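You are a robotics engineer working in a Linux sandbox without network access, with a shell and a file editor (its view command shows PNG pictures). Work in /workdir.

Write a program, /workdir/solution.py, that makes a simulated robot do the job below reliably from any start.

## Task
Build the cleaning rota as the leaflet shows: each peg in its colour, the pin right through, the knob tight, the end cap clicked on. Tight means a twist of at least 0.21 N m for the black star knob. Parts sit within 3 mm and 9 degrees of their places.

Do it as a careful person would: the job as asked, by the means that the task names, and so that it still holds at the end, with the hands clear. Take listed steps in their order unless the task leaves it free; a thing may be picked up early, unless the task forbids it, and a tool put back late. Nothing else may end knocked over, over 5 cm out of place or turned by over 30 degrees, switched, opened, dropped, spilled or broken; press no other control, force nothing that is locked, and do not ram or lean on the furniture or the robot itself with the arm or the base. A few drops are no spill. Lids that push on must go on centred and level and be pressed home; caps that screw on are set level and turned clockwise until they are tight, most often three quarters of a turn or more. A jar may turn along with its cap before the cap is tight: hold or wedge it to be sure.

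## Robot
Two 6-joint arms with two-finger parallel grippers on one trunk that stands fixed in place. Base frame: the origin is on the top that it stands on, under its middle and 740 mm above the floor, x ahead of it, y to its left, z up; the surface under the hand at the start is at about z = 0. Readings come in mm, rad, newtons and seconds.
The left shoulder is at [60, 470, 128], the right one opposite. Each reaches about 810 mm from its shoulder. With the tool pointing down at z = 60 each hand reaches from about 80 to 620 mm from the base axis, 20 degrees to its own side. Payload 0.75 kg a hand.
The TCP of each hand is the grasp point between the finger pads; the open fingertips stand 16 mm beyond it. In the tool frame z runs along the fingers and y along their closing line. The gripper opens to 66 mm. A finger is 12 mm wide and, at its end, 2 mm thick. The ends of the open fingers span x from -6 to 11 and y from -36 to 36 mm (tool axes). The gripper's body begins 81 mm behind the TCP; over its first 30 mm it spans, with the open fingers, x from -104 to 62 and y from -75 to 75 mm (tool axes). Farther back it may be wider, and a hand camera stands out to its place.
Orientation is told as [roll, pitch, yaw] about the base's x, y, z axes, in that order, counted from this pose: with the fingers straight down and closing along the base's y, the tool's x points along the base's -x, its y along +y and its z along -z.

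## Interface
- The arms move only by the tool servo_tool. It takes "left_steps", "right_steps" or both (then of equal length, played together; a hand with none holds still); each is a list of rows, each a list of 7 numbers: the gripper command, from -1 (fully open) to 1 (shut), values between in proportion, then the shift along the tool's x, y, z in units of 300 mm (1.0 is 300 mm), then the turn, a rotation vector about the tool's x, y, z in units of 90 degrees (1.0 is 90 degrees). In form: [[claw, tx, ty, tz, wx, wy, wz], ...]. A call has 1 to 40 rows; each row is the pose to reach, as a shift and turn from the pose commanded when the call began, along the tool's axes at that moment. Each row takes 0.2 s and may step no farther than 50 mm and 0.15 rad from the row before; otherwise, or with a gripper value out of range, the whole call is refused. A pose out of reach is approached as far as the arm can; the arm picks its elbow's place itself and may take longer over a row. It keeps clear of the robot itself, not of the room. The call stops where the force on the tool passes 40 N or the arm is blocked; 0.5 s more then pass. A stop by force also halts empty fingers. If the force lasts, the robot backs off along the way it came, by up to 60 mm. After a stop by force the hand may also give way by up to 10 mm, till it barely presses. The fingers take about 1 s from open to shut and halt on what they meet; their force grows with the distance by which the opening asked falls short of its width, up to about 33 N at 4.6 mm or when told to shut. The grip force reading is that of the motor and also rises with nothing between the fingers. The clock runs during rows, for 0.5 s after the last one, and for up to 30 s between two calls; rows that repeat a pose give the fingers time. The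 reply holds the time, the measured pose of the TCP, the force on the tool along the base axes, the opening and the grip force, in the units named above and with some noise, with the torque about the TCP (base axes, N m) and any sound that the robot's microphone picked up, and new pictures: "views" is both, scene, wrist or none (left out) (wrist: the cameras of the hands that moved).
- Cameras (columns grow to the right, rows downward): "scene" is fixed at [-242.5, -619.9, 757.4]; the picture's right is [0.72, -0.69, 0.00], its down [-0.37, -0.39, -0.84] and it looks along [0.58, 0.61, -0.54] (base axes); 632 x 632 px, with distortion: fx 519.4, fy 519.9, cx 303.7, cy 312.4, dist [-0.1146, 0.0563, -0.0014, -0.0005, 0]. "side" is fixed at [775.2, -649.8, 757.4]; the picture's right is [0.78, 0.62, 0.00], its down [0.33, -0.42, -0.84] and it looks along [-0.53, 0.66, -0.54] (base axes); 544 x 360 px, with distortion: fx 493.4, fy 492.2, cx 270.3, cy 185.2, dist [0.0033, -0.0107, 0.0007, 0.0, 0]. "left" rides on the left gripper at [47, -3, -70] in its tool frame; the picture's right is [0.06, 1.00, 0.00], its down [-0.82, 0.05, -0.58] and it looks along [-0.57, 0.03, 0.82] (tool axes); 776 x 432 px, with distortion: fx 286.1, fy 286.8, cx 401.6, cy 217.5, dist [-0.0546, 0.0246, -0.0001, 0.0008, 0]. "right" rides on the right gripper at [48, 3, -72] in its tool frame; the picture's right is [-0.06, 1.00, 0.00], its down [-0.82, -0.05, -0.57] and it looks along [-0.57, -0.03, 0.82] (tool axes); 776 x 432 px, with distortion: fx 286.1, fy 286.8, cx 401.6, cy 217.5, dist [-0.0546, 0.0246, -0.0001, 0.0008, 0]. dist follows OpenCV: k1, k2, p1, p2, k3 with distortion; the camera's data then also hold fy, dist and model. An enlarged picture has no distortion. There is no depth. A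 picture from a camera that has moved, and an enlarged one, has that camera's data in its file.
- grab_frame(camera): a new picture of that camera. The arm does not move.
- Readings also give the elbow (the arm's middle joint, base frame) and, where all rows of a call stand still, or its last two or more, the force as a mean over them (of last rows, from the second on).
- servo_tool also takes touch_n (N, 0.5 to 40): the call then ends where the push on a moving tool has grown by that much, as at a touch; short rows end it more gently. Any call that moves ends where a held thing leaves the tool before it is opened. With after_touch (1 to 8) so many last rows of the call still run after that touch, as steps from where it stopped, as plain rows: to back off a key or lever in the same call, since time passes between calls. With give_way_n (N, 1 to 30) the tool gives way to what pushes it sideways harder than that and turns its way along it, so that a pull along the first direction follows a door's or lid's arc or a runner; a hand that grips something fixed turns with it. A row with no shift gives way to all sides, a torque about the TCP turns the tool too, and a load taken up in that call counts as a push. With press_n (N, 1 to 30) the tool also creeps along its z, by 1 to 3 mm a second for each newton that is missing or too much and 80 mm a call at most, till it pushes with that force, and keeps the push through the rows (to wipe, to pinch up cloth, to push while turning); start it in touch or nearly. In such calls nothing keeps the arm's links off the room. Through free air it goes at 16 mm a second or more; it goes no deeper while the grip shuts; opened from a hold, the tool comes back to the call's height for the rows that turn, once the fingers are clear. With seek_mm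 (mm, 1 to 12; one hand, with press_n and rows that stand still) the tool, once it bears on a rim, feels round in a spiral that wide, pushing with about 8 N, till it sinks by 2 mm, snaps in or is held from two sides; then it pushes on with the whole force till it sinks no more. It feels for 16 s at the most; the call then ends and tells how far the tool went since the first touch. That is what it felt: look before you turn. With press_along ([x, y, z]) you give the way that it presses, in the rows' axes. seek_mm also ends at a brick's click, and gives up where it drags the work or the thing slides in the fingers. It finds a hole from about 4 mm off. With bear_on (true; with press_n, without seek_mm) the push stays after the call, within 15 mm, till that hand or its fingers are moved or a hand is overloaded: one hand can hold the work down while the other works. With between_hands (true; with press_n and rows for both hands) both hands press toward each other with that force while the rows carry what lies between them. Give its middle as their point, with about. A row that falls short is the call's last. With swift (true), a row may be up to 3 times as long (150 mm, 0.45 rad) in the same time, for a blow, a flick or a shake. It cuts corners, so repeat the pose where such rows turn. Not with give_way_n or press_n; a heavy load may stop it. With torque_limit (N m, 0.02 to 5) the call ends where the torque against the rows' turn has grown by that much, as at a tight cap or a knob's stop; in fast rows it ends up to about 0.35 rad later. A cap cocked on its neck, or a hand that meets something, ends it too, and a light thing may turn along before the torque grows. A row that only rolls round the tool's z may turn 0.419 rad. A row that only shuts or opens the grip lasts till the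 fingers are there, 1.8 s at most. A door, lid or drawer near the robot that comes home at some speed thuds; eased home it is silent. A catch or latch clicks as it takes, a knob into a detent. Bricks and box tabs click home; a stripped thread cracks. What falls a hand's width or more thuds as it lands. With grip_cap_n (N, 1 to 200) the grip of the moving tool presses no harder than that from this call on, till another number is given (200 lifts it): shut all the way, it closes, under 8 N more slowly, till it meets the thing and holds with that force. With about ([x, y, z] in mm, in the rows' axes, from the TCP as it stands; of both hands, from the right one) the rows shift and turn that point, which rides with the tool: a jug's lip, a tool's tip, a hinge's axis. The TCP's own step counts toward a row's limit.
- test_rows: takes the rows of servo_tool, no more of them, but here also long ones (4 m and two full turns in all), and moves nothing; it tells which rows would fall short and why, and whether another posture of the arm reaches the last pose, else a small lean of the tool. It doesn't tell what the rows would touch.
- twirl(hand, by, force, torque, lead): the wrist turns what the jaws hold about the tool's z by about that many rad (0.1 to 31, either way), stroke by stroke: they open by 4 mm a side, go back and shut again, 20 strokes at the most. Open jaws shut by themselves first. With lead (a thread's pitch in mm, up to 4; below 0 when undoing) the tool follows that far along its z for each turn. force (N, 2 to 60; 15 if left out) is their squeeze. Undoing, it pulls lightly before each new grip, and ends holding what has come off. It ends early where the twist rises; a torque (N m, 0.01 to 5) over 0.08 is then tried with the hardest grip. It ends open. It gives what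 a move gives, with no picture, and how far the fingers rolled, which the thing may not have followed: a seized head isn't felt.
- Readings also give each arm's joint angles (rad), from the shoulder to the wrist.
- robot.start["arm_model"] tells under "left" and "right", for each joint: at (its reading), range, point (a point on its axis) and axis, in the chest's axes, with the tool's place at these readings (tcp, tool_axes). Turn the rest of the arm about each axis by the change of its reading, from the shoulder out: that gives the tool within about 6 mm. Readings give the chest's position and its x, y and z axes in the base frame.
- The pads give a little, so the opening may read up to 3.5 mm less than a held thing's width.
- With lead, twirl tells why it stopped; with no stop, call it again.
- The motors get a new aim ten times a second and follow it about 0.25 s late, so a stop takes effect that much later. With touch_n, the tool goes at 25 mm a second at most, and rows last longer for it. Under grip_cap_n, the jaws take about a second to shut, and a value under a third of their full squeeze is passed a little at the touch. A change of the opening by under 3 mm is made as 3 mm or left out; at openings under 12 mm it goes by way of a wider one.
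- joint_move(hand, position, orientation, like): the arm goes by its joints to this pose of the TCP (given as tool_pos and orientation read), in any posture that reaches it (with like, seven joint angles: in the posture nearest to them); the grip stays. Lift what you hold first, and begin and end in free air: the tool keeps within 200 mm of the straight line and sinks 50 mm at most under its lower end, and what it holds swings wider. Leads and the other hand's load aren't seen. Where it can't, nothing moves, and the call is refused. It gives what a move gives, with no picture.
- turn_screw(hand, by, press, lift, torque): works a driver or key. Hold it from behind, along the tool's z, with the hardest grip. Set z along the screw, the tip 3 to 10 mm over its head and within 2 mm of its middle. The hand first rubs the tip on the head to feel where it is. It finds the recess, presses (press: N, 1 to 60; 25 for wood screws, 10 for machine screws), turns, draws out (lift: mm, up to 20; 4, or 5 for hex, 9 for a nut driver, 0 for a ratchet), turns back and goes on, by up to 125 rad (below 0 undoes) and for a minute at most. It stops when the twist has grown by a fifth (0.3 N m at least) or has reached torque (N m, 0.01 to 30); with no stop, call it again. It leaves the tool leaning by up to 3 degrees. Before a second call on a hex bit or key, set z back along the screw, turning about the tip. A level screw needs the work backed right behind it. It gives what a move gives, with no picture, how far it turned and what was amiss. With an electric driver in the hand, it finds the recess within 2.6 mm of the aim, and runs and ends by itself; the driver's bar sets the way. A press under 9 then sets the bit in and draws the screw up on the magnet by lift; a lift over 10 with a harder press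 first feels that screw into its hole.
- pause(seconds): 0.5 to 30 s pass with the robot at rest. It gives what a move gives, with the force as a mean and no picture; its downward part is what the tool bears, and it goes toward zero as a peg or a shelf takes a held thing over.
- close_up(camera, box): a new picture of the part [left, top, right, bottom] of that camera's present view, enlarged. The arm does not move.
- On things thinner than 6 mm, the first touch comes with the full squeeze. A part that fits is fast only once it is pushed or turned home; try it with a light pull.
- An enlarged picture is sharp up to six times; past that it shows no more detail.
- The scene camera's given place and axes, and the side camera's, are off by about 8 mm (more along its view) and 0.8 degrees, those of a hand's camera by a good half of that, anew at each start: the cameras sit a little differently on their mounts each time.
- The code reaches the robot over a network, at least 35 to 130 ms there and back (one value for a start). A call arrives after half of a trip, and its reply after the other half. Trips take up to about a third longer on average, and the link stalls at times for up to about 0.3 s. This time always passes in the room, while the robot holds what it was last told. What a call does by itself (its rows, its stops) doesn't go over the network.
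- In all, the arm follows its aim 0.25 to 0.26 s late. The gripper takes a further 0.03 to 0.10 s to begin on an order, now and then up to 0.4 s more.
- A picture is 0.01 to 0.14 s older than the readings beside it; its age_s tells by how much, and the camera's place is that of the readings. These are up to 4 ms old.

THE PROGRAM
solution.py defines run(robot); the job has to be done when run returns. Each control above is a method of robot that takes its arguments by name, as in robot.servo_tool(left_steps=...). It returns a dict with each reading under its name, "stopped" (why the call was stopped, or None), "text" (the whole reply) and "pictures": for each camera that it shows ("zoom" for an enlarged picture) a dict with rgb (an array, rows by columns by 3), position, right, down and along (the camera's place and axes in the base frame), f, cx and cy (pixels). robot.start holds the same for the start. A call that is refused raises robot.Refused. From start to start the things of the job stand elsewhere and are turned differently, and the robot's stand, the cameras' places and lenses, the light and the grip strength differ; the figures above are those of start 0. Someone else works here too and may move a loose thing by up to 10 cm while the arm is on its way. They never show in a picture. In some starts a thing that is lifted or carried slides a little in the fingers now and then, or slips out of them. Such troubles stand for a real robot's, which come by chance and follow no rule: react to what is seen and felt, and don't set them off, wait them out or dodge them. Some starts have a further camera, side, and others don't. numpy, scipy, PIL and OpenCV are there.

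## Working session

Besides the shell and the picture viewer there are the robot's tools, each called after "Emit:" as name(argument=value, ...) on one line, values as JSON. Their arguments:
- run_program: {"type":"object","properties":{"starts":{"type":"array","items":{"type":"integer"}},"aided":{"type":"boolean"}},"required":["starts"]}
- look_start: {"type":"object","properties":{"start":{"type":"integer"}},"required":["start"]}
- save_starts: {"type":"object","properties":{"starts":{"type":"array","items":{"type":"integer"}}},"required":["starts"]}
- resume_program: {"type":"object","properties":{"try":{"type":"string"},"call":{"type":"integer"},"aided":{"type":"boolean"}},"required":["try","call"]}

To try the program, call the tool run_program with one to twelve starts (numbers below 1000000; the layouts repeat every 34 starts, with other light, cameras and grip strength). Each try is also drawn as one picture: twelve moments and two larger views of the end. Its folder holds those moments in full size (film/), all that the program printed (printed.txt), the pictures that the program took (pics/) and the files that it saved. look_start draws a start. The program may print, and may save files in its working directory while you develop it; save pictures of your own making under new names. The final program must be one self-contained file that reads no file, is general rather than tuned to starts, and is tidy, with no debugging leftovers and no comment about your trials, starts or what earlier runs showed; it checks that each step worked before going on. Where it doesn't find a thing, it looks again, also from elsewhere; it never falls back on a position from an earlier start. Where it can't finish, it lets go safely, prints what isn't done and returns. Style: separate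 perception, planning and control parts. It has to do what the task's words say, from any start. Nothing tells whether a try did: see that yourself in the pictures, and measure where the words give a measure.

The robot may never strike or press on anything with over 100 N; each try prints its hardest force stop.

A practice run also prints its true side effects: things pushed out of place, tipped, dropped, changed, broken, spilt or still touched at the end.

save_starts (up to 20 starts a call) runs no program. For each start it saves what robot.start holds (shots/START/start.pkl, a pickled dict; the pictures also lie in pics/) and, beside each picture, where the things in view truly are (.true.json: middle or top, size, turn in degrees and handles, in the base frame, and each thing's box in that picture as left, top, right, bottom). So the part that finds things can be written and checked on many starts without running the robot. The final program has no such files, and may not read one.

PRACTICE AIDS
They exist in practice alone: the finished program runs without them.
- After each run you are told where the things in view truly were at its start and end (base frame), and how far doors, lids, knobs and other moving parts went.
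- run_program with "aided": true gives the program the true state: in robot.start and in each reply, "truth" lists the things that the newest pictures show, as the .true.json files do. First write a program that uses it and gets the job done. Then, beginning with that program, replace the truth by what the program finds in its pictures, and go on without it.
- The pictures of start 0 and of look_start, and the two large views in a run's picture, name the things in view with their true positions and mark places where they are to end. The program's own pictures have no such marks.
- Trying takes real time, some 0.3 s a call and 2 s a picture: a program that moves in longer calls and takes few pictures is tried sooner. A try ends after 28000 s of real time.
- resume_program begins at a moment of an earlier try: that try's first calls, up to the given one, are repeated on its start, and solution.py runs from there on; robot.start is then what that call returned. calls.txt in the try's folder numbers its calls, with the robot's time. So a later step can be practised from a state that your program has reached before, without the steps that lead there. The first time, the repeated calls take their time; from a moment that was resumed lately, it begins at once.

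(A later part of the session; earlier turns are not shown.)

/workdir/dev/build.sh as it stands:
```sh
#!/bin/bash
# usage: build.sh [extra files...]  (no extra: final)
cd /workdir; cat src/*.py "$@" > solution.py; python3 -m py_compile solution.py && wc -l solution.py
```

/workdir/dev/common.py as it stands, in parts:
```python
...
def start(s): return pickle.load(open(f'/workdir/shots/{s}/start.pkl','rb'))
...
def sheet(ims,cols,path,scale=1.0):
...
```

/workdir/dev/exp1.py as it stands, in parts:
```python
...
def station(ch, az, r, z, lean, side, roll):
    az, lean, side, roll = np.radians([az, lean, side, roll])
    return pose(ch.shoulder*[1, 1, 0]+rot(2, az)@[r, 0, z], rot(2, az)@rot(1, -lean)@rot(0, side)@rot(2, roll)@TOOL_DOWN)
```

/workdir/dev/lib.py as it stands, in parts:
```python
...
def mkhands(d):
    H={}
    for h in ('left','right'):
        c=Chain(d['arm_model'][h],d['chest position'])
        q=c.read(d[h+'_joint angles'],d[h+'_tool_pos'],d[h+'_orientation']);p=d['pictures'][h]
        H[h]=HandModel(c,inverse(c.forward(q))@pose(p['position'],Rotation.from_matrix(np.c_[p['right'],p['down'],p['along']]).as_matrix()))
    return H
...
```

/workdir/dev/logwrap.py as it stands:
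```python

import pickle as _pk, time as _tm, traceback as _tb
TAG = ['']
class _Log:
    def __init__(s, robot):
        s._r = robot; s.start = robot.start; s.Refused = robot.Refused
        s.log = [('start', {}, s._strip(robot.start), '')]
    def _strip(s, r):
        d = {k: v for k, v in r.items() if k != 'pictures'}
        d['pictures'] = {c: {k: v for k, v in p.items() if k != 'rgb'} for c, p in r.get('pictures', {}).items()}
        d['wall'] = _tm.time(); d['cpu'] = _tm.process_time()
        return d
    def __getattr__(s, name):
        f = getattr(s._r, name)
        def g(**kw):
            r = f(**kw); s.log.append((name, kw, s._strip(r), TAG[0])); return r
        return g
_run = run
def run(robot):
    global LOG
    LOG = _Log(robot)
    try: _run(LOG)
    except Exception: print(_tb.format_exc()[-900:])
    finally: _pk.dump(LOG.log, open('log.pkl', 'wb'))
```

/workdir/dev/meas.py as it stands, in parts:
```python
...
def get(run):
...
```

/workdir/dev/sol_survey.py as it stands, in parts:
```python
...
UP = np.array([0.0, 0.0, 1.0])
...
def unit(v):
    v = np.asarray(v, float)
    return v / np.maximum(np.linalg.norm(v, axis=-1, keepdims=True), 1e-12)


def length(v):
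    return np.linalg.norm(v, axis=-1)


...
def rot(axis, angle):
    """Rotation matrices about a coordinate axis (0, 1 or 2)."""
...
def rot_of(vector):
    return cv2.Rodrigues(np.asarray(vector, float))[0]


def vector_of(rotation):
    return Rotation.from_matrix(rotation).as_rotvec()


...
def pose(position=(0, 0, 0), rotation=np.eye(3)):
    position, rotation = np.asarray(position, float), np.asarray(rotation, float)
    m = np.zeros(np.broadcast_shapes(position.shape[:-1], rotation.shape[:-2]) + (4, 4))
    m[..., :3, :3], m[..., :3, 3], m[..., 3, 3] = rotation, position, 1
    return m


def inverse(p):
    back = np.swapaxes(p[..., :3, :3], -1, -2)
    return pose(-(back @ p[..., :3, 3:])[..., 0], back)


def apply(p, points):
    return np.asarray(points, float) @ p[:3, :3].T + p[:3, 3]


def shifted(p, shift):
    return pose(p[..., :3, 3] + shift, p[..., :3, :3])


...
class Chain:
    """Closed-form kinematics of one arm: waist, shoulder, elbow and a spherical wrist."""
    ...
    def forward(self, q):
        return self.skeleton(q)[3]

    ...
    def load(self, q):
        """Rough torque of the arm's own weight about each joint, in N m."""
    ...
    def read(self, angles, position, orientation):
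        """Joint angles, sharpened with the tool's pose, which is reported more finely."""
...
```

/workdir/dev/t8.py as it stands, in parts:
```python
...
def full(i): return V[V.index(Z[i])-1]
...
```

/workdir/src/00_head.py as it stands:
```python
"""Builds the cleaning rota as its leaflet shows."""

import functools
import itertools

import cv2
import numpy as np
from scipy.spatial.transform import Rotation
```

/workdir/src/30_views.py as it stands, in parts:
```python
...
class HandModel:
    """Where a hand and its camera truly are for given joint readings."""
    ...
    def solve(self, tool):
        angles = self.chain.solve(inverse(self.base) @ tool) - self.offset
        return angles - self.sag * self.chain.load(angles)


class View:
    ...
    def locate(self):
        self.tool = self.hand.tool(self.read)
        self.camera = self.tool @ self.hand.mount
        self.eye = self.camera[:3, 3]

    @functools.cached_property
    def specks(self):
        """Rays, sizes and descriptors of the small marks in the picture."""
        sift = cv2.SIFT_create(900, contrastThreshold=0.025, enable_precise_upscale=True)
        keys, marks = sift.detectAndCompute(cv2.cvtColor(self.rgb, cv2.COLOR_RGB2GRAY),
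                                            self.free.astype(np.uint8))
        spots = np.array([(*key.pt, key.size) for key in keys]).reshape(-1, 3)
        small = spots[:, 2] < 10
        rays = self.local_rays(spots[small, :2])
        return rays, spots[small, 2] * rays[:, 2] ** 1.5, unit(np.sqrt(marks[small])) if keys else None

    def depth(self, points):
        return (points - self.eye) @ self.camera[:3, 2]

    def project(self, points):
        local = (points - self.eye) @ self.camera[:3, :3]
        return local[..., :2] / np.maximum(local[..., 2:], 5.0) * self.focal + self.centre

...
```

View /tmp/a.png

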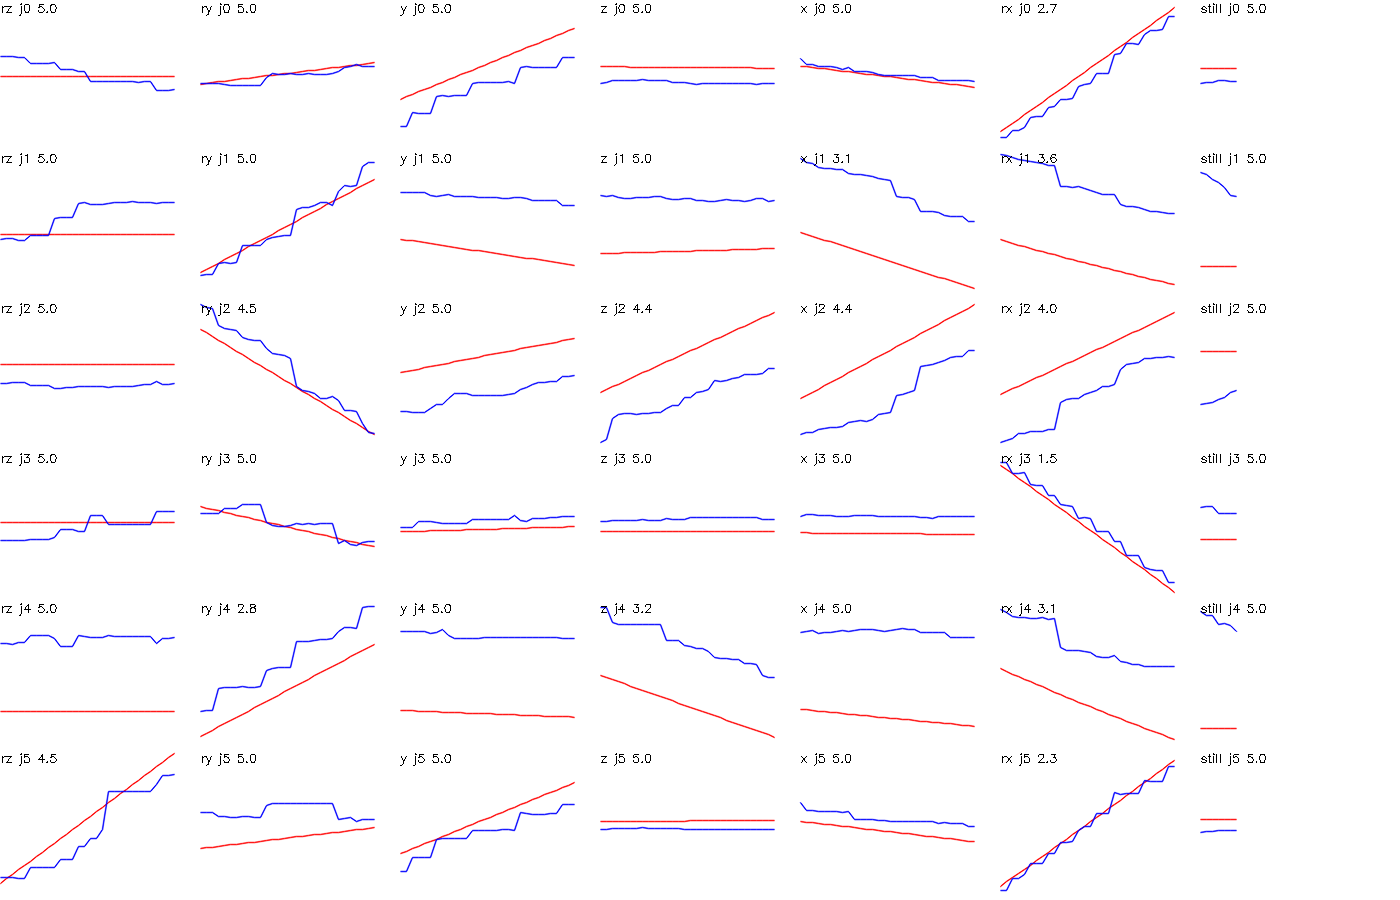

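```bash
cd /workdir
cat > src/70_arm.py <<'EOF'

# ======================================================================================
# Control: one arm
# ======================================================================================

class Arm:
    """Drives one arm. Each joint trails its aim by a band of friction; the arm keeps track of
    where in that band each joint stands (slack) and aims past the goal accordingly."""

    def __init__(self, robot, side):
        self.robot, self.side = robot, side
        self.chain = Chain(robot.start["arm_model"][side], robot.start["chest position"])
        self.note(robot.start)
        picture = robot.start["pictures"][side]
        axes = Rotation.from_matrix(np.c_[picture["right"], picture["down"], picture["along"]])
        camera = pose(picture["position"], axes.as_matrix())
        self.hand = HandModel(self.chain, inverse(self.chain.forward(self.angles)) @ camera)
        self.aim, self.slack, self.friction, self.claw = self.angles, np.zeros(6), np.ones(6), -1.0

    def note(self, reply):
        self.reply = reply
        self.opening = reply[self.side + "_width"]
        self.angles = self.chain.read(*(reply[f"{self.side}_{key}"]
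                                        for key in ("joint angles", "tool_pos", "orientation")))

    @property
    def tool(self):
        return self.hand.tool(self.angles)

    def band(self, angles):
        by_load = np.array([0, 1.4, 1.4, 0, 1, 0]) * abs(self.chain.load(angles))
        return 1e-3 * self.friction * (np.array([3, 2, 2, 2.5, 2.5, 3]) + by_load)

    def rows(self, aims):
        steps = inverse(self.chain.forward(self.aim)) @ self.chain.forward(np.array(aims))
        return np.c_[np.full(len(aims), self.claw), steps[:, :3, 3] / 300,
                     vector_of(steps[:, :3, :3]) / (np.pi / 2)].tolist()

    def play(self, aims, **options):
        """Sends the arm through these joint aims, one to a row. Returns why it stopped, if it did."""
        for first in range(0, len(aims), 20):
            batch, before = aims[first:first + 20], self.angles
            self.note(self.robot.servo_tool(**{self.side + "_steps": self.rows(batch)}, **options))
            if self.reply["stopped"]:
                self.aim, self.slack = self.angles, np.zeros(6)
                return self.reply["stopped"]
            for aim in batch:
                self.aim, self.slack = aim, np.clip(self.slack + (aim - self.aim) / self.band(aim), -1, 1)
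        return None

    def lead(self, path):
        """The aims that make the joints follow a path."""
        strain, slack = self.aim - self.angles - self.slack * self.band(self.angles), self.slack
        last, aims = self.angles, []
        for angles in path:
            moves = abs(angles - last) > 1e-3
            slack, last = np.where(moves, np.sign(angles - last), slack), np.where(moves, angles, last)
            aims.append(last + slack * self.band(last) + strain)
        return aims

    def travel(self, route, pace=1.0):
        """Follows straight lines between joint waypoints, easing in and out."""
        route = np.vstack([self.angles, *route])
        fine = np.vstack([np.linspace(a, b, 20, endpoint=False) for a, b in zip(route, route[1:])] + [route[-1]])
        tools = self.chain.forward(fine)
        steps = inverse(tools[:-1]) @ tools[1:]
        effort = np.maximum(length(steps[:, :3, 3]) / 36, length(vector_of(steps[:, :3, :3])) / 0.11) / pace
        effort = np.r_[0, np.cumsum(effort + 1e-9)]
        count = int(effort[-1]) + 2
        marks = np.cumsum(np.r_[0.5, np.ones(count - 1), 0.3])
        path = np.array([np.interp(marks / marks[-1] * effort[-1], effort, joint) for joint in fine.T]).T
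        aims = self.lead(path)
        return self.play(aims + aims[-1:])

    def nudge(self, point, shift):
        """Shifts a point of the tool by a few millimetres, without a command to turn."""
        band, jacobian = self.band(self.angles), self.chain.jacobian(self.angles, point)
        per_mm, order = np.linalg.inv(jacobian)[:, :3], np.zeros(3)
        for _ in range(25):
            pull = self.slack * band + per_mm @ order
            order += 0.7 * (shift - jacobian[:3] @ (pull - np.clip(pull, -band, band)))
        goal = shifted(self.chain.forward(self.aim), order)
        detour = [shifted(goal, -unit(order) * (length(order) + 1.4))] if length(order) < 1.4 else []
        return self.play([self.chain.solve(tool) for tool in detour + [goal, goal]])
EOF
cat > dev/exp3.py <<'EOF'
def run(robot):
    A = Arm(robot, 'left');rng=np.random.default_rng(1);P=np.array([0,0,25.]);np.set_printoptions(precision=2,suppress=True,linewidth=200)
    T=station(A.chain,-50,380,200,10,15,20);A.travel([A.chain.solve(T)])
    q=A.aim;lag=[]
    for k in range(7):
        A.play([q+0.025*(-1)**k*np.array([1,1,-1,1,1,1])]*2);lag.append((A.aim-A.angles)*(-1)**k*np.array([1,1,-1,1,1,1]))
    lag=np.array(lag);A.friction=np.clip(np.mean(lag[1:]+lag[:-1],0)/2/A.band(q),0.3,2)*0.9;print(A.friction)
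    E={0:[],1:[]};D={0:[],1:[]}
    for k in range(10):
        T=station(A.chain,rng.uniform(-75,-50),rng.uniform(220,450),175,0,0,rng.uniform(-60,60));mode=k%2
        A.travel([A.chain.solve(shifted(T,[0,0,z])) for z in (60,30,0)]);e=[]
        def err(T): d=apply(T,P)-apply(A.tool,P);return [length(d[:2]),abs(d[2]),np.degrees(length(vector_of(T[:3,:3]@A.tool[:3,:3].T)))]
        for z in (0,0,0,0,-2,-4,-6,-8,-12):
            G=shifted(T,[0,0,z])
            if not e: e.append(err(G))
            if mode: A.nudge(P,apply(G,P)-apply(A.tool,P))
            else:
                a=A.lead([A.chain.solve(G)])[0];A.play([a,a])
            e.append(err(G))
        A.travel([A.chain.solve(shifted(T,[0,0,z])) for z in (-20,-30)],0.3);e.append(err(shifted(T,[0,0,-30])))
        E[mode].append(e)
    for m in E: print(m,np.sqrt(np.mean(np.square(E[m]),0)).T)
EOF
dev/build.sh dev/exp1.py dev/exp3.py dev/logwrap.py
```

```text
468 solution.py
```

Emit:
run_program(starts=[3,4,5], aided=true)

```text
start 3: the program ran to its end; ended at 143 s after 118 calls; force stops 0; side effects: none; picture: runs/008_start3/film.png
truly, at the start (base frame, mm): rota board middle [372.0, 348.0, 55.0], turned -78.0 degrees; flat spacer middle [255.0, -9.0, 4.0], turned 168.0 degrees; rota disc middle [227.0, 599.0, 14.0], turned 78.0 degrees; red room peg middle [321.0, 72.0, 26.0], turned -90.0 degrees; orange room peg middle [369.0, 118.0, 26.0], turned -90.0 degrees; yellow room peg middle [321.0, 164.0, 26.0], turned -90.0 degrees; green room peg middle [325.0, -44.0, 20.0], turned -138.0 degrees; blue room peg middle [369.0, 72.0, 26.0], turned -90.0 degrees; purple room peg middle [321.0, 118.0, 26.0], turned -90.0 degrees; black room peg middle [369.0, 164.0, 26.0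], turned -90.0 degrees; white room peg middle [474.0, -66.0, 20.0], turned 8.0 degrees; red pointer middle [370.0, 550.0, 4.0], turned 0.0 degrees; lock pin middle [607.0, 54.0, 7.0], turned -29.0 degrees; tall collar middle [222.0, 141.0, 10.0], turned 64.0 degrees; title plate middle [455.0, 132.0, 31.0], turned -94.0 degrees; black star knob middle [149.0, 54.0, 8.0], turned -165.0 degrees
truly, at the end (base frame, mm): rota board middle [372.0, 348.0, 55.0], turned -78.0 degrees; flat spacer middle [255.0, -9.0, 4.0], turned 168.0 degrees; rota disc middle [227.0, 599.0, 14.0], turned 78.0 degrees; red room peg middle [321.0, 72.0, 26.0], turned -90.0 degrees; orange room peg middle [369.0, 118.0, 26.0], turned -90.0 degrees; yellow room peg middle [321.0, 164.0, 26.0], turned -90.0 degrees; green room peg middle [325.0, -44.0, 20.0], turned -138.0 degrees; blue room peg middle [369.0, 72.0, 26.0], turned -90.0 degrees; purple room peg middle [321.0, 118.0, 26.0], turned -90.0 degrees; black room peg middle [369.0, 164.0, 26.0], turned -90.0 degrees; white room peg middle [474.0, -66.0, 20.0], turned 8.0 degrees; red pointer middle [370.0, 550.0, 4.0], turned 0.0 degrees; lock pin middle [607.0, 54.0, 7.0], turned -29.0 degrees; tall collar middle [222.0, 141.0, 10.0], turned 64.0 degrees; title plate middle [455.0, 132.0, 31.0], turned -94.0 degrees; black star knob middle [149.0, 54.0, 8.0], turned -165.0 degrees
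[0.27 1.16 0.98 1.04 1.44 0.27]
0 [[1.07 1.15 1.34 0.96 1.63 0.84 1.1  0.91 0.82 0.93 1.05]
 [0.8  0.59 0.87 0.42 0.59 0.88 0.79 1.56 1.49 1.03 1.62]
 [0.34 0.29 0.32 0.24 0.3  0.28 0.34 0.33 0.34 0.31 0.35]]
1 [[1.05 0.78 0.61 0.46 0.35 0.66 0.44 0.55 0.8  0.52 1.01]
 [1.49 0.67 0.5  0.29 0.35 0.96 0.59 0.46 0.41 0.49 0.39]
 [0.58 0.7  0.71 0.79 0.79 0.82 0.73 0.81 0.74 0.69 0.22]]

start 4: the program ran to its end; ended at 145 s after 118 calls; force stops 0; side effects: none; picture: runs/008_start4/film.png
truly, at the start (base frame, mm): rota board middle [340.0, 143.0, 55.0], turned -88.0 degrees; flat spacer middle [126.0, -131.0, 4.0], turned -12.0 degrees; rota disc middle [259.0, 415.0, 14.0], turned 49.0 degrees; red room peg middle [190.0, -122.0, 20.0], turned 108.0 degrees; orange room peg middle [373.0, -72.0, 26.0], turned -87.0 degrees; yellow room peg middle [323.0, -29.0, 26.0], turned -87.0 degrees; green room peg middle [185.0, -193.0, 20.0], turned -59.0 degrees; blue room peg middle [375.0, -118.0, 26.0], turned -87.0 degrees; purple room peg middle [325.0, -75.0, 26.0], turned -87.0 degrees; black room peg middle [416.0, -16.0, 10.0], turned 92.0 degrees; white room peg middle [239.0, -113.0, 20.0], turned -7.0 degrees; red pointer middle [581.0, 398.0, 4.0], turned -103.0 degrees; lock pin middle [402.0, -230.0, 35.0], turned -89.0 degrees; tall collar middle [85.0, 53.0, 10.0], turned 103.0 degrees; title plate middle [458.0, -68.0, 31.0], turned -87.0 degrees; black star knob middle [100.0, -36.0, 8.0], turned -105.0 degrees
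truly, at the end (base frame, mm): rota board middle [340.0, 143.0, 55.0], turned -88.0 degrees; flat spacer middle [126.0, -131.0, 4.0], turned -12.0 degrees; rota disc middle [259.0, 415.0, 14.0], turned 49.0 degrees; red room peg middle [190.0, -122.0, 20.0], turned 108.0 degrees; orange room peg middle [373.0, -72.0, 26.0], turned -87.0 degrees; yellow room peg middle [323.0, -29.0, 26.0], turned -87.0 degrees; green room peg middle [185.0, -193.0, 20.0], turned -59.0 degrees; blue room peg middle [375.0, -118.0, 26.0], turned -87.0 degrees; purple room peg middle [325.0, -75.0, 26.0], turned -87.0 degrees; black room peg middle [416.0, -16.0, 10.0], turned 92.0 degrees; white room peg middle [239.0, -113.0, 20.0], turned -7.0 degrees; red pointer middle [581.0, 398.0, 4.0], turned -103.0 degrees; lock pin middle [402.0, -230.0, 35.0], turned -89.0 degrees; tall collar middle [85.0, 53.0, 10.0], turned 103.0 degrees; title plate middle [458.0, -68.0, 31.0], turned -87.0 degrees; black star knob middle [100.0, -36.0, 8.0], turned -105.0 degrees
[0.27 1.1  0.99 1.8  1.55 0.27]
0 [[0.82 1.89 1.29 1.27 1.51 1.15 0.7  1.47 1.05 1.36 1.5 ]
 [1.15 0.75 0.67 0.8  0.77 1.32 1.03 0.89 1.1  1.11 0.35]
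 [0.45 0.49 0.39 0.4  0.36 0.33 0.37 0.53 0.31 0.39 0.29]]
1 [[1.79 0.67 0.89 0.87 0.61 0.71 0.61 0.67 0.49 0.48 1.82]
 [1.31 0.57 0.43 0.95 0.66 0.49 0.64 0.56 0.58 0.26 0.57]
 [0.51 0.68 0.68 0.74 0.69 0.69 0.58 0.53 0.5  0.48 0.26]]

start 5: the program ran to its end; ended at 142 s after 118 calls; force stops 0; side effects: none; picture: runs/008_start5/film.png
truly, at the start (base frame, mm): rota board middle [335.0, 250.0, 55.0], turned -90.0 degrees; flat spacer middle [140.0, 269.0, 4.0], turned 118.0 degrees; rota disc middle [303.0, 579.0, 14.0], turned -154.0 degrees; red room peg middle [321.0, -28.0, 26.0], turned -90.0 degrees; orange room peg middle [369.0, 18.0, 26.0], turned -90.0 degrees; yellow room peg middle [315.0, 105.0, 20.0], turned 149.0 degrees; green room peg middle [214.0, -65.0, 20.0], turned -71.0 degrees; blue room peg middle [369.0, -28.0, 26.0], turned -90.0 degrees; purple room peg middle [215.0, 7.0, 10.0], turned 111.0 degrees; black room peg middle [417.0, 98.0, 20.0], turned 40.0 degrees; white room peg middle [263.0, -41.0, 20.0], turned 104.0 degrees; red pointer middle [476.0, 466.0, 4.0], turned -162.0 degrees; lock pin middle [332.0, -184.0, 7.0], turned -91.0 degrees; tall collar middle [484.0, -167.0, 10.0], turned -173.0 degrees; title plate middle [470.0, 55.0, 31.0], turned -87.0 degrees; black star knob middle [152.0, 93.0, 8.0], turned -119.0 degrees
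truly, at the end (base frame, mm): rota board middle [335.0, 250.0, 55.0], turned -90.0 degrees; flat spacer middle [140.0, 269.0, 4.0], turned 118.0 degrees; rota disc middle [303.0, 579.0, 14.0], turned -154.0 degrees; red room peg middle [321.0, -28.0, 26.0], turned -90.0 degrees; orange room peg middle [369.0, 18.0, 26.0], turned -90.0 degrees; yellow room peg middle [315.0, 105.0, 20.0], turned 149.0 degrees; green room peg middle [214.0, -65.0, 20.0], turned -71.0 degrees; blue room peg middle [369.0, -28.0, 26.0], turned -90.0 degrees; purple room peg middle [215.0, 7.0, 10.0], turned 111.0 degrees; black room peg middle [417.0, 98.0, 20.0], turned 40.0 degrees; white room peg middle [263.0, -41.0, 20.0], turned 104.0 degrees; red pointer middle [476.0, 466.0, 4.0], turned -162.0 degrees; lock pin middle [332.0, -184.0, 7.0], turned -91.0 degrees; tall collar middle [484.0, -167.0, 10.0], turned -173.0 degrees; title plate middle [470.0, 55.0, 31.0], turned -87.0 degrees; black star knob middle [152.0, 93.0, 8.0], turned -119.0 degrees
[0.32 0.91 0.87 1.46 1.31 0.61]
0 [[2.21 1.21 1.53 1.2  1.04 1.15 0.79 0.84 1.25 1.3  0.96]
 [0.7  0.82 0.44 0.72 0.92 0.93 0.44 0.99 0.44 0.92 0.87]
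 [0.44 0.39 0.33 0.33 0.35 0.33 0.25 0.34 0.4  0.34 0.27]]
1 [[1.28 0.76 0.52 0.57 0.49 0.5  0.56 0.58 0.67 0.69 1.48]
 [1.62 0.82 0.54 0.55 0.47 0.44 0.46 0.59 0.89 0.56 0.28]
 [0.66 0.67 0.52 0.56 0.53 0.54 0.51 0.5  0.57 0.59 0.36]]
```

```bash
cd /workdir/dev && cat > t11.py <<'EOF'
from meas import *
np.set_printoptions(precision=2)
for s in (3,4,5):
    L=pickle.load(open(f'../runs/008_start{s}/log.pkl','rb'));ch=mkhands(L[0][2])['left'].chain
    rd=lambda r:ch.read(*[r['left_'+k] for k in('joint angles','tool_pos','orientation')])
    q=rd(L[0][2]);S=[]
    for name,kw,r,tag in L[1:]:
        a=np.array(kw['left_steps']);T=ch.forward(q);aims=ch.solve(np.array([T@pose(x[1:4]*300,rot_of(x[4:]*np.pi/2)) for x in a]))
        q1=rd(r);S.append((np.diff(np.vstack([q,aims]),axis=0),q1-q,abs(a[:,4:]).max()<1e-6,q1,a[-1,1:4]*300));q=q1
    def sim(f,upd):
        sl=np.zeros(6);R=[]
        for d,dq,pure,q,t in S:
            b=1e-3*f*(np.array([3,2,2,2.5,2.5,3])+np.array([0,1.4,1.4,0,1,0])*abs(ch.load(q)));mv=0;s0=sl
            for x in d: p=sl*b+x;sl=np.clip(p/b,-1,1);mv=mv+p-sl*b
            if pure: R.append(dq-mv)
            if upd and pure: sl=np.where(abs(dq)>1.2e-3,np.sign(dq),np.clip(s0+(d.sum(0)-dq)/b,-1,1))
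        return np.array(R)*1e3
    for upd in (0,1):
        F=np.arange(0.05,2.5,.1);E=np.array([np.sqrt((sim(f,upd)**2).mean(0)) for f in F]);print(s,upd,F[E.argmin(0)],E.min(0))
for d,dq,pure,q,t in S[19:30]+S[41:52]+S[63:74]: print(int(pure),len(d),*[' '.join('%5.1f'%x for x in np.clip(v,-99,99))+' |' for v in (t,d.sum(0)*1e3,dq*1e3)])
EOF
python3 t11.py
```

```text
3 0 [0.65 2.35 0.85 1.45 1.15 0.75] [0.95 0.78 1.99 0.36 1.64 0.98]
3 1 [0.65 2.35 0.85 0.15 1.15 0.75] [0.96 0.91 1.95 0.36 1.64 1.2 ]
4 0 [0.45 1.15 0.95 0.05 1.25 0.75] [1.18 0.97 2.3  0.37 1.84 1.12]
4 1 [0.45 1.15 0.95 0.05 1.25 0.75] [1.08 1.03 2.21 0.37 1.89 1.06]
5 0 [0.65 0.95 0.95 1.65 1.15 0.85] [0.99 0.96 1.92 0.4  1.22 0.96]
5 1 [0.55 0.95 0.95 0.05 1.05 0.65] [1.09 0.97 1.91 0.4  1.36 0.97]
0 12  99.0 -62.9 -31.4 |  99.0 -99.0  99.0  -0.7 -21.8 -99.0 |  99.0 -99.0  99.0  -3.8 -26.0 -99.0 |
1 2  -0.3   1.5   2.2 |   4.8   3.2   4.2  -0.1  -7.4   4.9 |   5.2   3.3   5.5  -1.3  -9.6  -0.2 |
1 2  -2.1   0.5  -4.5 |   0.5   4.1 -19.3   0.0  15.2   0.4 |  -0.1   4.3  -2.9   0.3   8.0  -0.1 |
1 3  -0.7   0.2  -0.8 |   0.4   1.8  -4.5   0.0   2.7   0.4 |   2.0   0.5  -3.8   0.0   3.4   2.0 |
1 3  -0.7  -0.9   0.2 |  -3.5   1.9  -1.3   0.0  -0.6  -3.5 |  -0.0   2.0  -1.6  -0.0  -0.4  -0.0 |
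1 2   2.8  -0.9   4.1 |  -1.6  -6.8  20.6  -0.0 -13.8  -1.6 |  -1.3   0.4   4.8   0.1  -8.7  -1.7 |
1 2   0.8  -0.2   2.2 |  -0.4  -1.0   8.5  -0.0  -7.5  -0.4 |  -1.1   0.0   8.9  -0.2  -9.0  -1.6 |
1 2   0.4   0.8   2.1 |   2.9   0.9   6.5  -0.0  -7.3   2.9 |  -0.1   0.1   7.7   0.1  -5.2  -0.0 |
1 2  -0.8   0.4   3.2 |   1.0   5.4   5.4  -0.0 -10.8   1.1 |   0.6  -0.0   4.1  -0.9 -11.2   1.5 |
1 2   0.6   0.3   4.9 |   1.1   2.4  14.5  -0.0 -16.9   1.2 |  -0.2   1.6  16.5  -0.1 -18.3  -0.0 |
0 5  -0.1   1.2  17.2 |  -4.8  25.8  33.4  13.0 -46.4  -6.8 |  -1.9  28.0  30.6  14.0 -43.6  -5.3 |
0 10 -39.9 -99.0 -28.5 | -99.0  99.0 -99.0  -7.1  99.0  32.6 | -99.0  99.0 -99.0  -4.2  99.0  33.0 |
1 2  -2.0  -1.3  -5.9 |  -2.8   4.2 -25.3  -0.0  21.1  -2.8 |  -2.8   3.4  -9.3  -0.5  15.3   0.1 |
1 3  -0.9   0.8  -0.3 |   2.2   2.6  -4.4   0.0   1.8   2.2 |   0.2   2.5  -3.4   0.1   0.9   0.1 |
1 3  -0.1   0.0  -0.3 |   0.0   0.1  -1.0   0.0   0.9   0.0 |   0.4   1.1  -3.2   0.2   2.1   0.2 |
1 2   2.9  -0.7   0.9 |  -2.4  -9.0  14.9  -0.0  -5.9  -2.4 |   0.0  -0.3   1.3   0.0  -1.2  -0.0 |
1 2  -0.0  -0.2   2.5 |  -0.4   1.2   6.7  -0.0  -7.9  -0.4 |  -1.7   0.3   7.4  -0.2  -7.2  -0.7 |
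1 2  -0.3   1.3   2.4 |   3.2   1.7   5.6   0.0  -7.4   3.2 |   0.3  -0.1   2.5   0.2  -6.6   0.1 |
1 2   0.6   0.4   2.6 |   0.9  -0.8   9.9   0.0  -9.1   0.9 |  -0.2   0.5  12.8   0.1 -10.9   0.7 |
1 2  -0.5   0.4   1.9 |   1.0   2.4   3.2   0.0  -5.6   1.0 |   0.0  -0.8   1.1  -0.2  -4.9   1.2 |
1 2   0.2   0.5   5.7 |   1.2   2.2  16.3   0.0 -18.5   1.2 |   1.1   0.7  16.6  -0.9 -19.1   0.5 |
0 5   0.0   0.2  18.7 |   0.3  10.4  49.6   0.1 -63.3  -8.6 |   0.7  11.3  46.5   0.2 -61.3  -2.1 |
0 10  99.0 -47.2 -31.7 |  50.6 -99.0  99.0   9.8  44.2 -99.0 |  51.2 -99.0  99.0   6.3  39.9 -99.0 |
1 2   0.4   0.1   2.2 |   0.8   0.4   7.0  -0.0  -7.4   0.8 |   1.9   4.7   8.4  -0.8  -7.8   0.0 |
1 2  -2.6  -0.1  -5.6 |  -2.5   4.8 -23.0   0.0  18.2  -2.5 |  -1.3   3.1  -9.8   0.6  14.0   0.3 |
1 3  -1.0   0.8   0.6 |   2.2   4.2  -1.4  -0.0  -2.8   2.2 |   0.4   5.0  -5.6  -0.1   4.3  -1.1 |
1 2   4.0  -0.9   2.1 |  -0.5 -12.5  17.7   0.0  -5.2  -0.5 |   0.9   0.1   5.8  -0.1  -4.1   2.4 |
1 2  -0.6  -0.4   2.1 |  -2.2   3.2   4.5  -0.0  -7.7  -2.3 |   0.6  -0.0   3.3   0.1  -7.0   0.3 |
1 2   0.0  -0.4   2.7 |  -1.5   1.4   7.9   0.0  -9.3  -1.5 |  -0.2  -0.3   9.1   0.1  -8.8  -1.7 |
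1 2  -0.6  -0.2   2.6 |  -1.4   3.7   5.8   0.0  -9.5  -1.4 |  -0.6  -0.2   6.3   0.2 -10.8   0.1 |
1 2   0.1  -0.3   2.2 |  -1.0   1.2   6.6   0.0  -7.7  -1.0 |   0.2   0.2   7.7   0.1  -8.4   0.0 |
1 2  -0.3  -0.3   4.2 |  -1.2   4.1  11.0   0.0 -15.1  -1.2 |  -4.8   1.8   8.3  -0.5 -14.1  -3.9 |
0 5   0.5   0.1  18.7 |   8.1  22.3  45.3  -9.2 -58.2  11.4 |   5.4  21.9  44.4  -8.9 -55.7   8.5 |
```

```bash
cd /workdir
cat > src/20_parts.py <<'EOF'

# ======================================================================================
# The kit: shapes in their built attitude, with the origin at the foot of the axis
# ======================================================================================

class Solid:
    """A convex piece of a shape. Only painted pieces are looked for in pictures."""

    def __init__(self, corners, paint=None):
        self.hull, self.paint = ConvexHull(corners), paint
        self.corners = self.hull.points[self.hull.vertices]
        self.planes = np.unique(self.hull.equations.round(5), axis=0).T

    def beyond(self, points):
        return points @ self.planes[:3] + self.planes[3]

    def hides(self, eye, points, margin):
        """Whether the piece, grown by the margin, lies between the eye and each point."""
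        here, there = self.beyond(points) - margin, self.beyond(eye) - margin
        crossing = here / (here - there + 1e-9)
        return (np.where(here >= there, crossing, 0).max(1, initial=0)
                < np.where(here < there, crossing, 1).min(1, initial=1))

    def skin(self, spacing):
        """Points all over the surface."""
        points = []
        for face in self.hull.points[self.hull.simplices]:
            a, b, c = np.roll(face, 1 - length(face - np.roll(face, -1, 0)).argmin(), 0)
            side = np.linspace(b, c, int(2 * length(c - b) / spacing) + 2)
            points.append(np.linspace(side, a, int(2 * length(side - a).max() / spacing) + 2).reshape(-1, 3))
        points = np.vstack([self.corners] + points)
        return points[np.unique(points // spacing, axis=0, return_index=True)[1]]


class Shape:
    """Convex pieces, and marks on them: anticlockwise loops, each with the paint inside it."""

    def __init__(self, solids, marks=(), spacing=3.0):
        self.solids, self.marks, self.spacing = solids, list(marks), spacing
        self.corners = np.vstack([solid.corners for solid in solids])
        self.middle = (self.corners.min(0) + self.corners.max(0)) / 2
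        self.radius = length(self.corners - self.middle).max()
        self.height = self.corners[:, 2].max()

    @functools.cached_property
    def skin(self):
        return np.vstack([solid.skin(self.spacing) for solid in self.solids])


def circle(radius, z, at=(0, 0)):
    angles = np.linspace(0, 2 * np.pi, 8 * int(2.5 + radius / 8), endpoint=False)
    return rot(2, angles) @ [radius, 0, 0] + [at[0], at[1], z]


def oblong(x0, x1, y0, y1, z):
    return np.array([[x0, y0, z], [x1, y0, z], [x1, y1, z], [x0, y1, z]], float)


def lathed(profile, paint=None, at=(0, 0)):
    return Solid(np.vstack([circle(radius, z, at) for radius, z in profile]), paint)


def prism(foot, height, paint=None):
    return Solid(np.vstack([foot, foot + height * UP]), paint)


COLOURS = ["red", "orange", "yellow", "green", "blue", "purple", "black", "white"]
BOARD_TOP, DISC_TOP, POST_TOP = 18.0, 12.0, 110.0
LOCK = np.array([0.0, -32.5, 0.0])
SLOT = np.array([0.0, 123.5, BOARD_TOP])
SLOT_DEPTH = 12.0
RINGS = rot(2, np.radians(67.5 - 45 * np.arange(8))) @ [58.0, 0.0, 0.0]
ARROW = np.array([[11, 13, 0], [-11, 13, 0], [-11, -40, 0], [0, -62, 0], [11, -40, 0]], float)

BOARD = Shape(
    [prism(oblong(-115, 115, -115, 135, 0), BOARD_TOP), lathed([(4, 18), (4, 108), (3, POST_TOP)]),
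     lathed([(8.5, 18), (8.5, 25)], "red", LOCK), prism(oblong(-54.5, 54.5, -7, 7, 0) + SLOT, SLOT_DEPTH)],
    [(oblong(-112, 112, -112, 112, BOARD_TOP), "cream")]
    + [(oblong(75, 106, -0.6, 0.6, BOARD_TOP) @ turn, "ink") for turn in rot(2, np.arange(8) * np.pi / 4)])
DISC = Shape(
    [lathed([(76.5, 0), (76.5, DISC_TOP)], "wood"), lathed([(15, DISC_TOP), (15, 28)])],
    [(circle(16, DISC_TOP, at), paint) for at, paint in zip(RINGS, COLOURS)]
    + [(circle(7.8, DISC_TOP, LOCK), "red"), (circle(4.8, 28), "ink")])
SPACER = Shape([lathed([(16, 0), (16, 8)])], [(circle(16, 8), "white"), (circle(4.7, 8), "ink")])
POINTER = Shape([prism(ARROW, 8, "red")], [(circle(5, 8), None), (circle(5, 8, LOCK), None)])
PIN = Shape([lathed([(3, 0), (4, 1.5), (4, 43)], "steel"), lathed([(8, 43), (8, 57.5), (7, 59)], "steel")])
COLLAR = Shape([lathed([(9.5, 0), (9.5, 20)], "black")], [(circle(5.4, 20), "ink")])
KNOB = Shape([lathed([(14.6, 0), (14.6, 15)], "black")], [(circle(4.2, 15), "ink")])
CAP = Shape([lathed([(8, 0), (8, 15), (6.5, 17)], "blue")])
PLATE = Shape([prism(oblong(-50, 50, -3, 3, 0), 45, "teal")])
PEGS = {paint: Shape([lathed([(4.5, 0), (5.5, 1.5), (5.5, 14)], "wood"),
                      lathed([(10.5, 14), (10.5, 37.5), (9, 39)], paint)]) for paint in COLOURS}

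# Sections of a finger, in tool axes: z, lowest and highest x, inner and outer y past half the opening.
FINGER = np.array([[16, -3, 7, 0.5, 2.5], [0, -8, 11.5, 0.5, 8], [-25, -18, 17.5, 2.5, 19],
                   [-36, -23, 20, 3.5, 25], [-45, -28, 28, 4, 29], [-58, -28, 28, 5, 29],
                   [-74, -21, 20, 5, 29]])

EOF
cd dev && cat > t12.py <<'EOF'
from meas import *
L,H,V=get('006_start0');ims=[]
for v in [v for v in V if v.tag=='own' and not v.zoom][:4]:
    im=(255*(v.rgb/255)**.6).astype(np.uint8)
    for side in (-1,1):
        S=np.array([[[x,side*(y+v.opening/2),z] for x in (x0,x1) for y in (y0,y1)] for z,x0,x1,y0,y1 in FINGER])
        for a,b in zip(S,S[1:]): cv2.polylines(im,[cv2.convexHull(v.project(apply(v.tool,np.vstack([a,b]))).round().astype(np.int32))],True,(255,0,255))
    ims.append(im);print(v.opening)
sheet(ims,2,'/tmp/a.png')
EOF
sed -i 's/from scipy.spatial.transform/from scipy import ndimage\nfrom scipy.spatial import ConvexHull, cKDTree\nfrom scipy.spatial.transform/' ../src/00_head.py; python3 t12.py
```

```text
65.7
42.6
19.8
7.2
```

View /tmp/a.png

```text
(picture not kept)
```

```bash
cd /workdir && python3 - <<'EOF'
s=open('src/30_views.py').read()
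s=s.replace('''        self.eye = self.camera[:3, 3]
''','''        self.eye = self.camera[:3, 3]
        sections = np.array([[[(x, side * (y + self.opening / 2), z) for x in (x0, x1) for y in (y0, y1)]
                              for z, x0, x1, y0, y1 in FINGER] for side in (-1, 1)])
        pieces = np.concatenate([sections[:, 1:], sections[:, :-1]], 2).reshape(-1, 8, 3)
        fingers = self.cover(apply(self.tool, pieces))
        self.free = cv2.dilate(fingers, None, iterations=int(2 + self.focal[0] / 200)) == 0
        self.free[[0, 1, -2, -1]] = self.free[:, [0, 1, -2, -1]] = False

    def cover(self, pieces):
        """The mask of the pixels that show these convex pieces."""
        mask = np.zeros(self.rgb.shape[:2], np.uint8)
        for corners in pieces:
            cv2.fillConvexPoly(mask, cv2.convexHull(np.rint(self.project(corners)).astype(np.int32)), 1)
        return mask
''')
open('src/30_views.py','w').write(s)
EOF
cd dev && cat > t13.py <<'EOF'
from meas import *
ims=[]
for s in (0,1,2,3,4,5,8,16,17,19,26,27):
    L,H,V=get(f'005_start{s}');V=[v for v in V if v.tag=='survey'];row=[]
    for h in H:
        M=[]
        for v in V:
            if v.side==h:
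                c=v.rgb[v.free][::7].astype(float)+1;g=(c[:,1]>1.04*np.sqrt(c[:,0]*c[:,2]))&(c[:,1]>c[:,0]*0.97);M.append(np.median(c[g],0))
        M=np.array(M);print(s,h[0],np.median(M,0),np.percentile(M[:,1],[0,100]),np.log(M[:,[0,2]]/M[:,1:2]).mean(0),end=' | ')
    print()
    ims+= [V[4].rgb[:330,250:560],V[20].rgb[:330,250:560]]
sheet(ims,6,'/tmp/a.png',.85)
EOF
python3 t13.py
```

```text
0 l [143. 150. 124.] [138. 177.] [-0.05 -0.2 ] | 0 r [139. 139. 109.] [133. 151.] [ 0.   -0.24] | 
1 l [140. 136. 105.] [ 55.5 159. ] [-0.09 -0.28] | 1 r [166. 164. 133.] [151. 186.] [ 0.01 -0.21] | 
2 l [165. 181. 160.] [170. 212.] [-0.1  -0.12] | 2 r [144. 153. 133.] [145. 173.] [-0.06 -0.15] | 
3 l [143. 150. 124.] [132. 170.] [-0.05 -0.19] | 3 r [137. 146. 120.] [130. 159.] [-0.06 -0.2 ] | 
4 l [125. 136. 119.] [120. 150.] [-0.09 -0.13] | 4 r [129. 137. 112.] [114. 158.] [-0.06 -0.19] | 
5 l [139. 136. 103.] [126. 144.] [ 0.02 -0.28] | 5 r [136. 144. 115.] [126. 157.] [-0.05 -0.23] | 
8 l [146. 147. 120.] [131. 170.] [-0.02 -0.22] | 8 r [151. 157. 124.] [141. 166.] [-0.04 -0.24] | 
16 l [131. 129.  96.] [114. 140.] [ 0.02 -0.3 ] | 16 r [133. 131.  99.] [110. 134.] [ 0.01 -0.29] | 
17 l [136. 140. 116.] [129. 162.] [-0.04 -0.2 ] | 17 r [148. 149. 120.] [142. 158.] [-0.01 -0.22] | 
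19 l [132. 131. 100.] [118. 141.] [ 0.01 -0.26] | 19 r [134. 131. 103.] [116. 145.] [ 0.01 -0.25] | 
26 l [132. 136. 109.] [127. 159.] [-0.03 -0.23] | 26 r [133. 140. 111.] [131. 153.] [-0.05 -0.23] | 
27 l [nan nan nan] [nan nan] [nan nan] | 27 r [172. 168. 129.] [155. 182.] [ 0.02 -0.28] | 
numpy/_core/fromnumeric.py:3860: RuntimeWarning: Mean of empty slice.
  return _methods._mean(a, axis=axis, dtype=dtype,
numpy/_core/_methods.py:136: RuntimeWarning: invalid value encountered in divide
  ret = um.true_divide(
```

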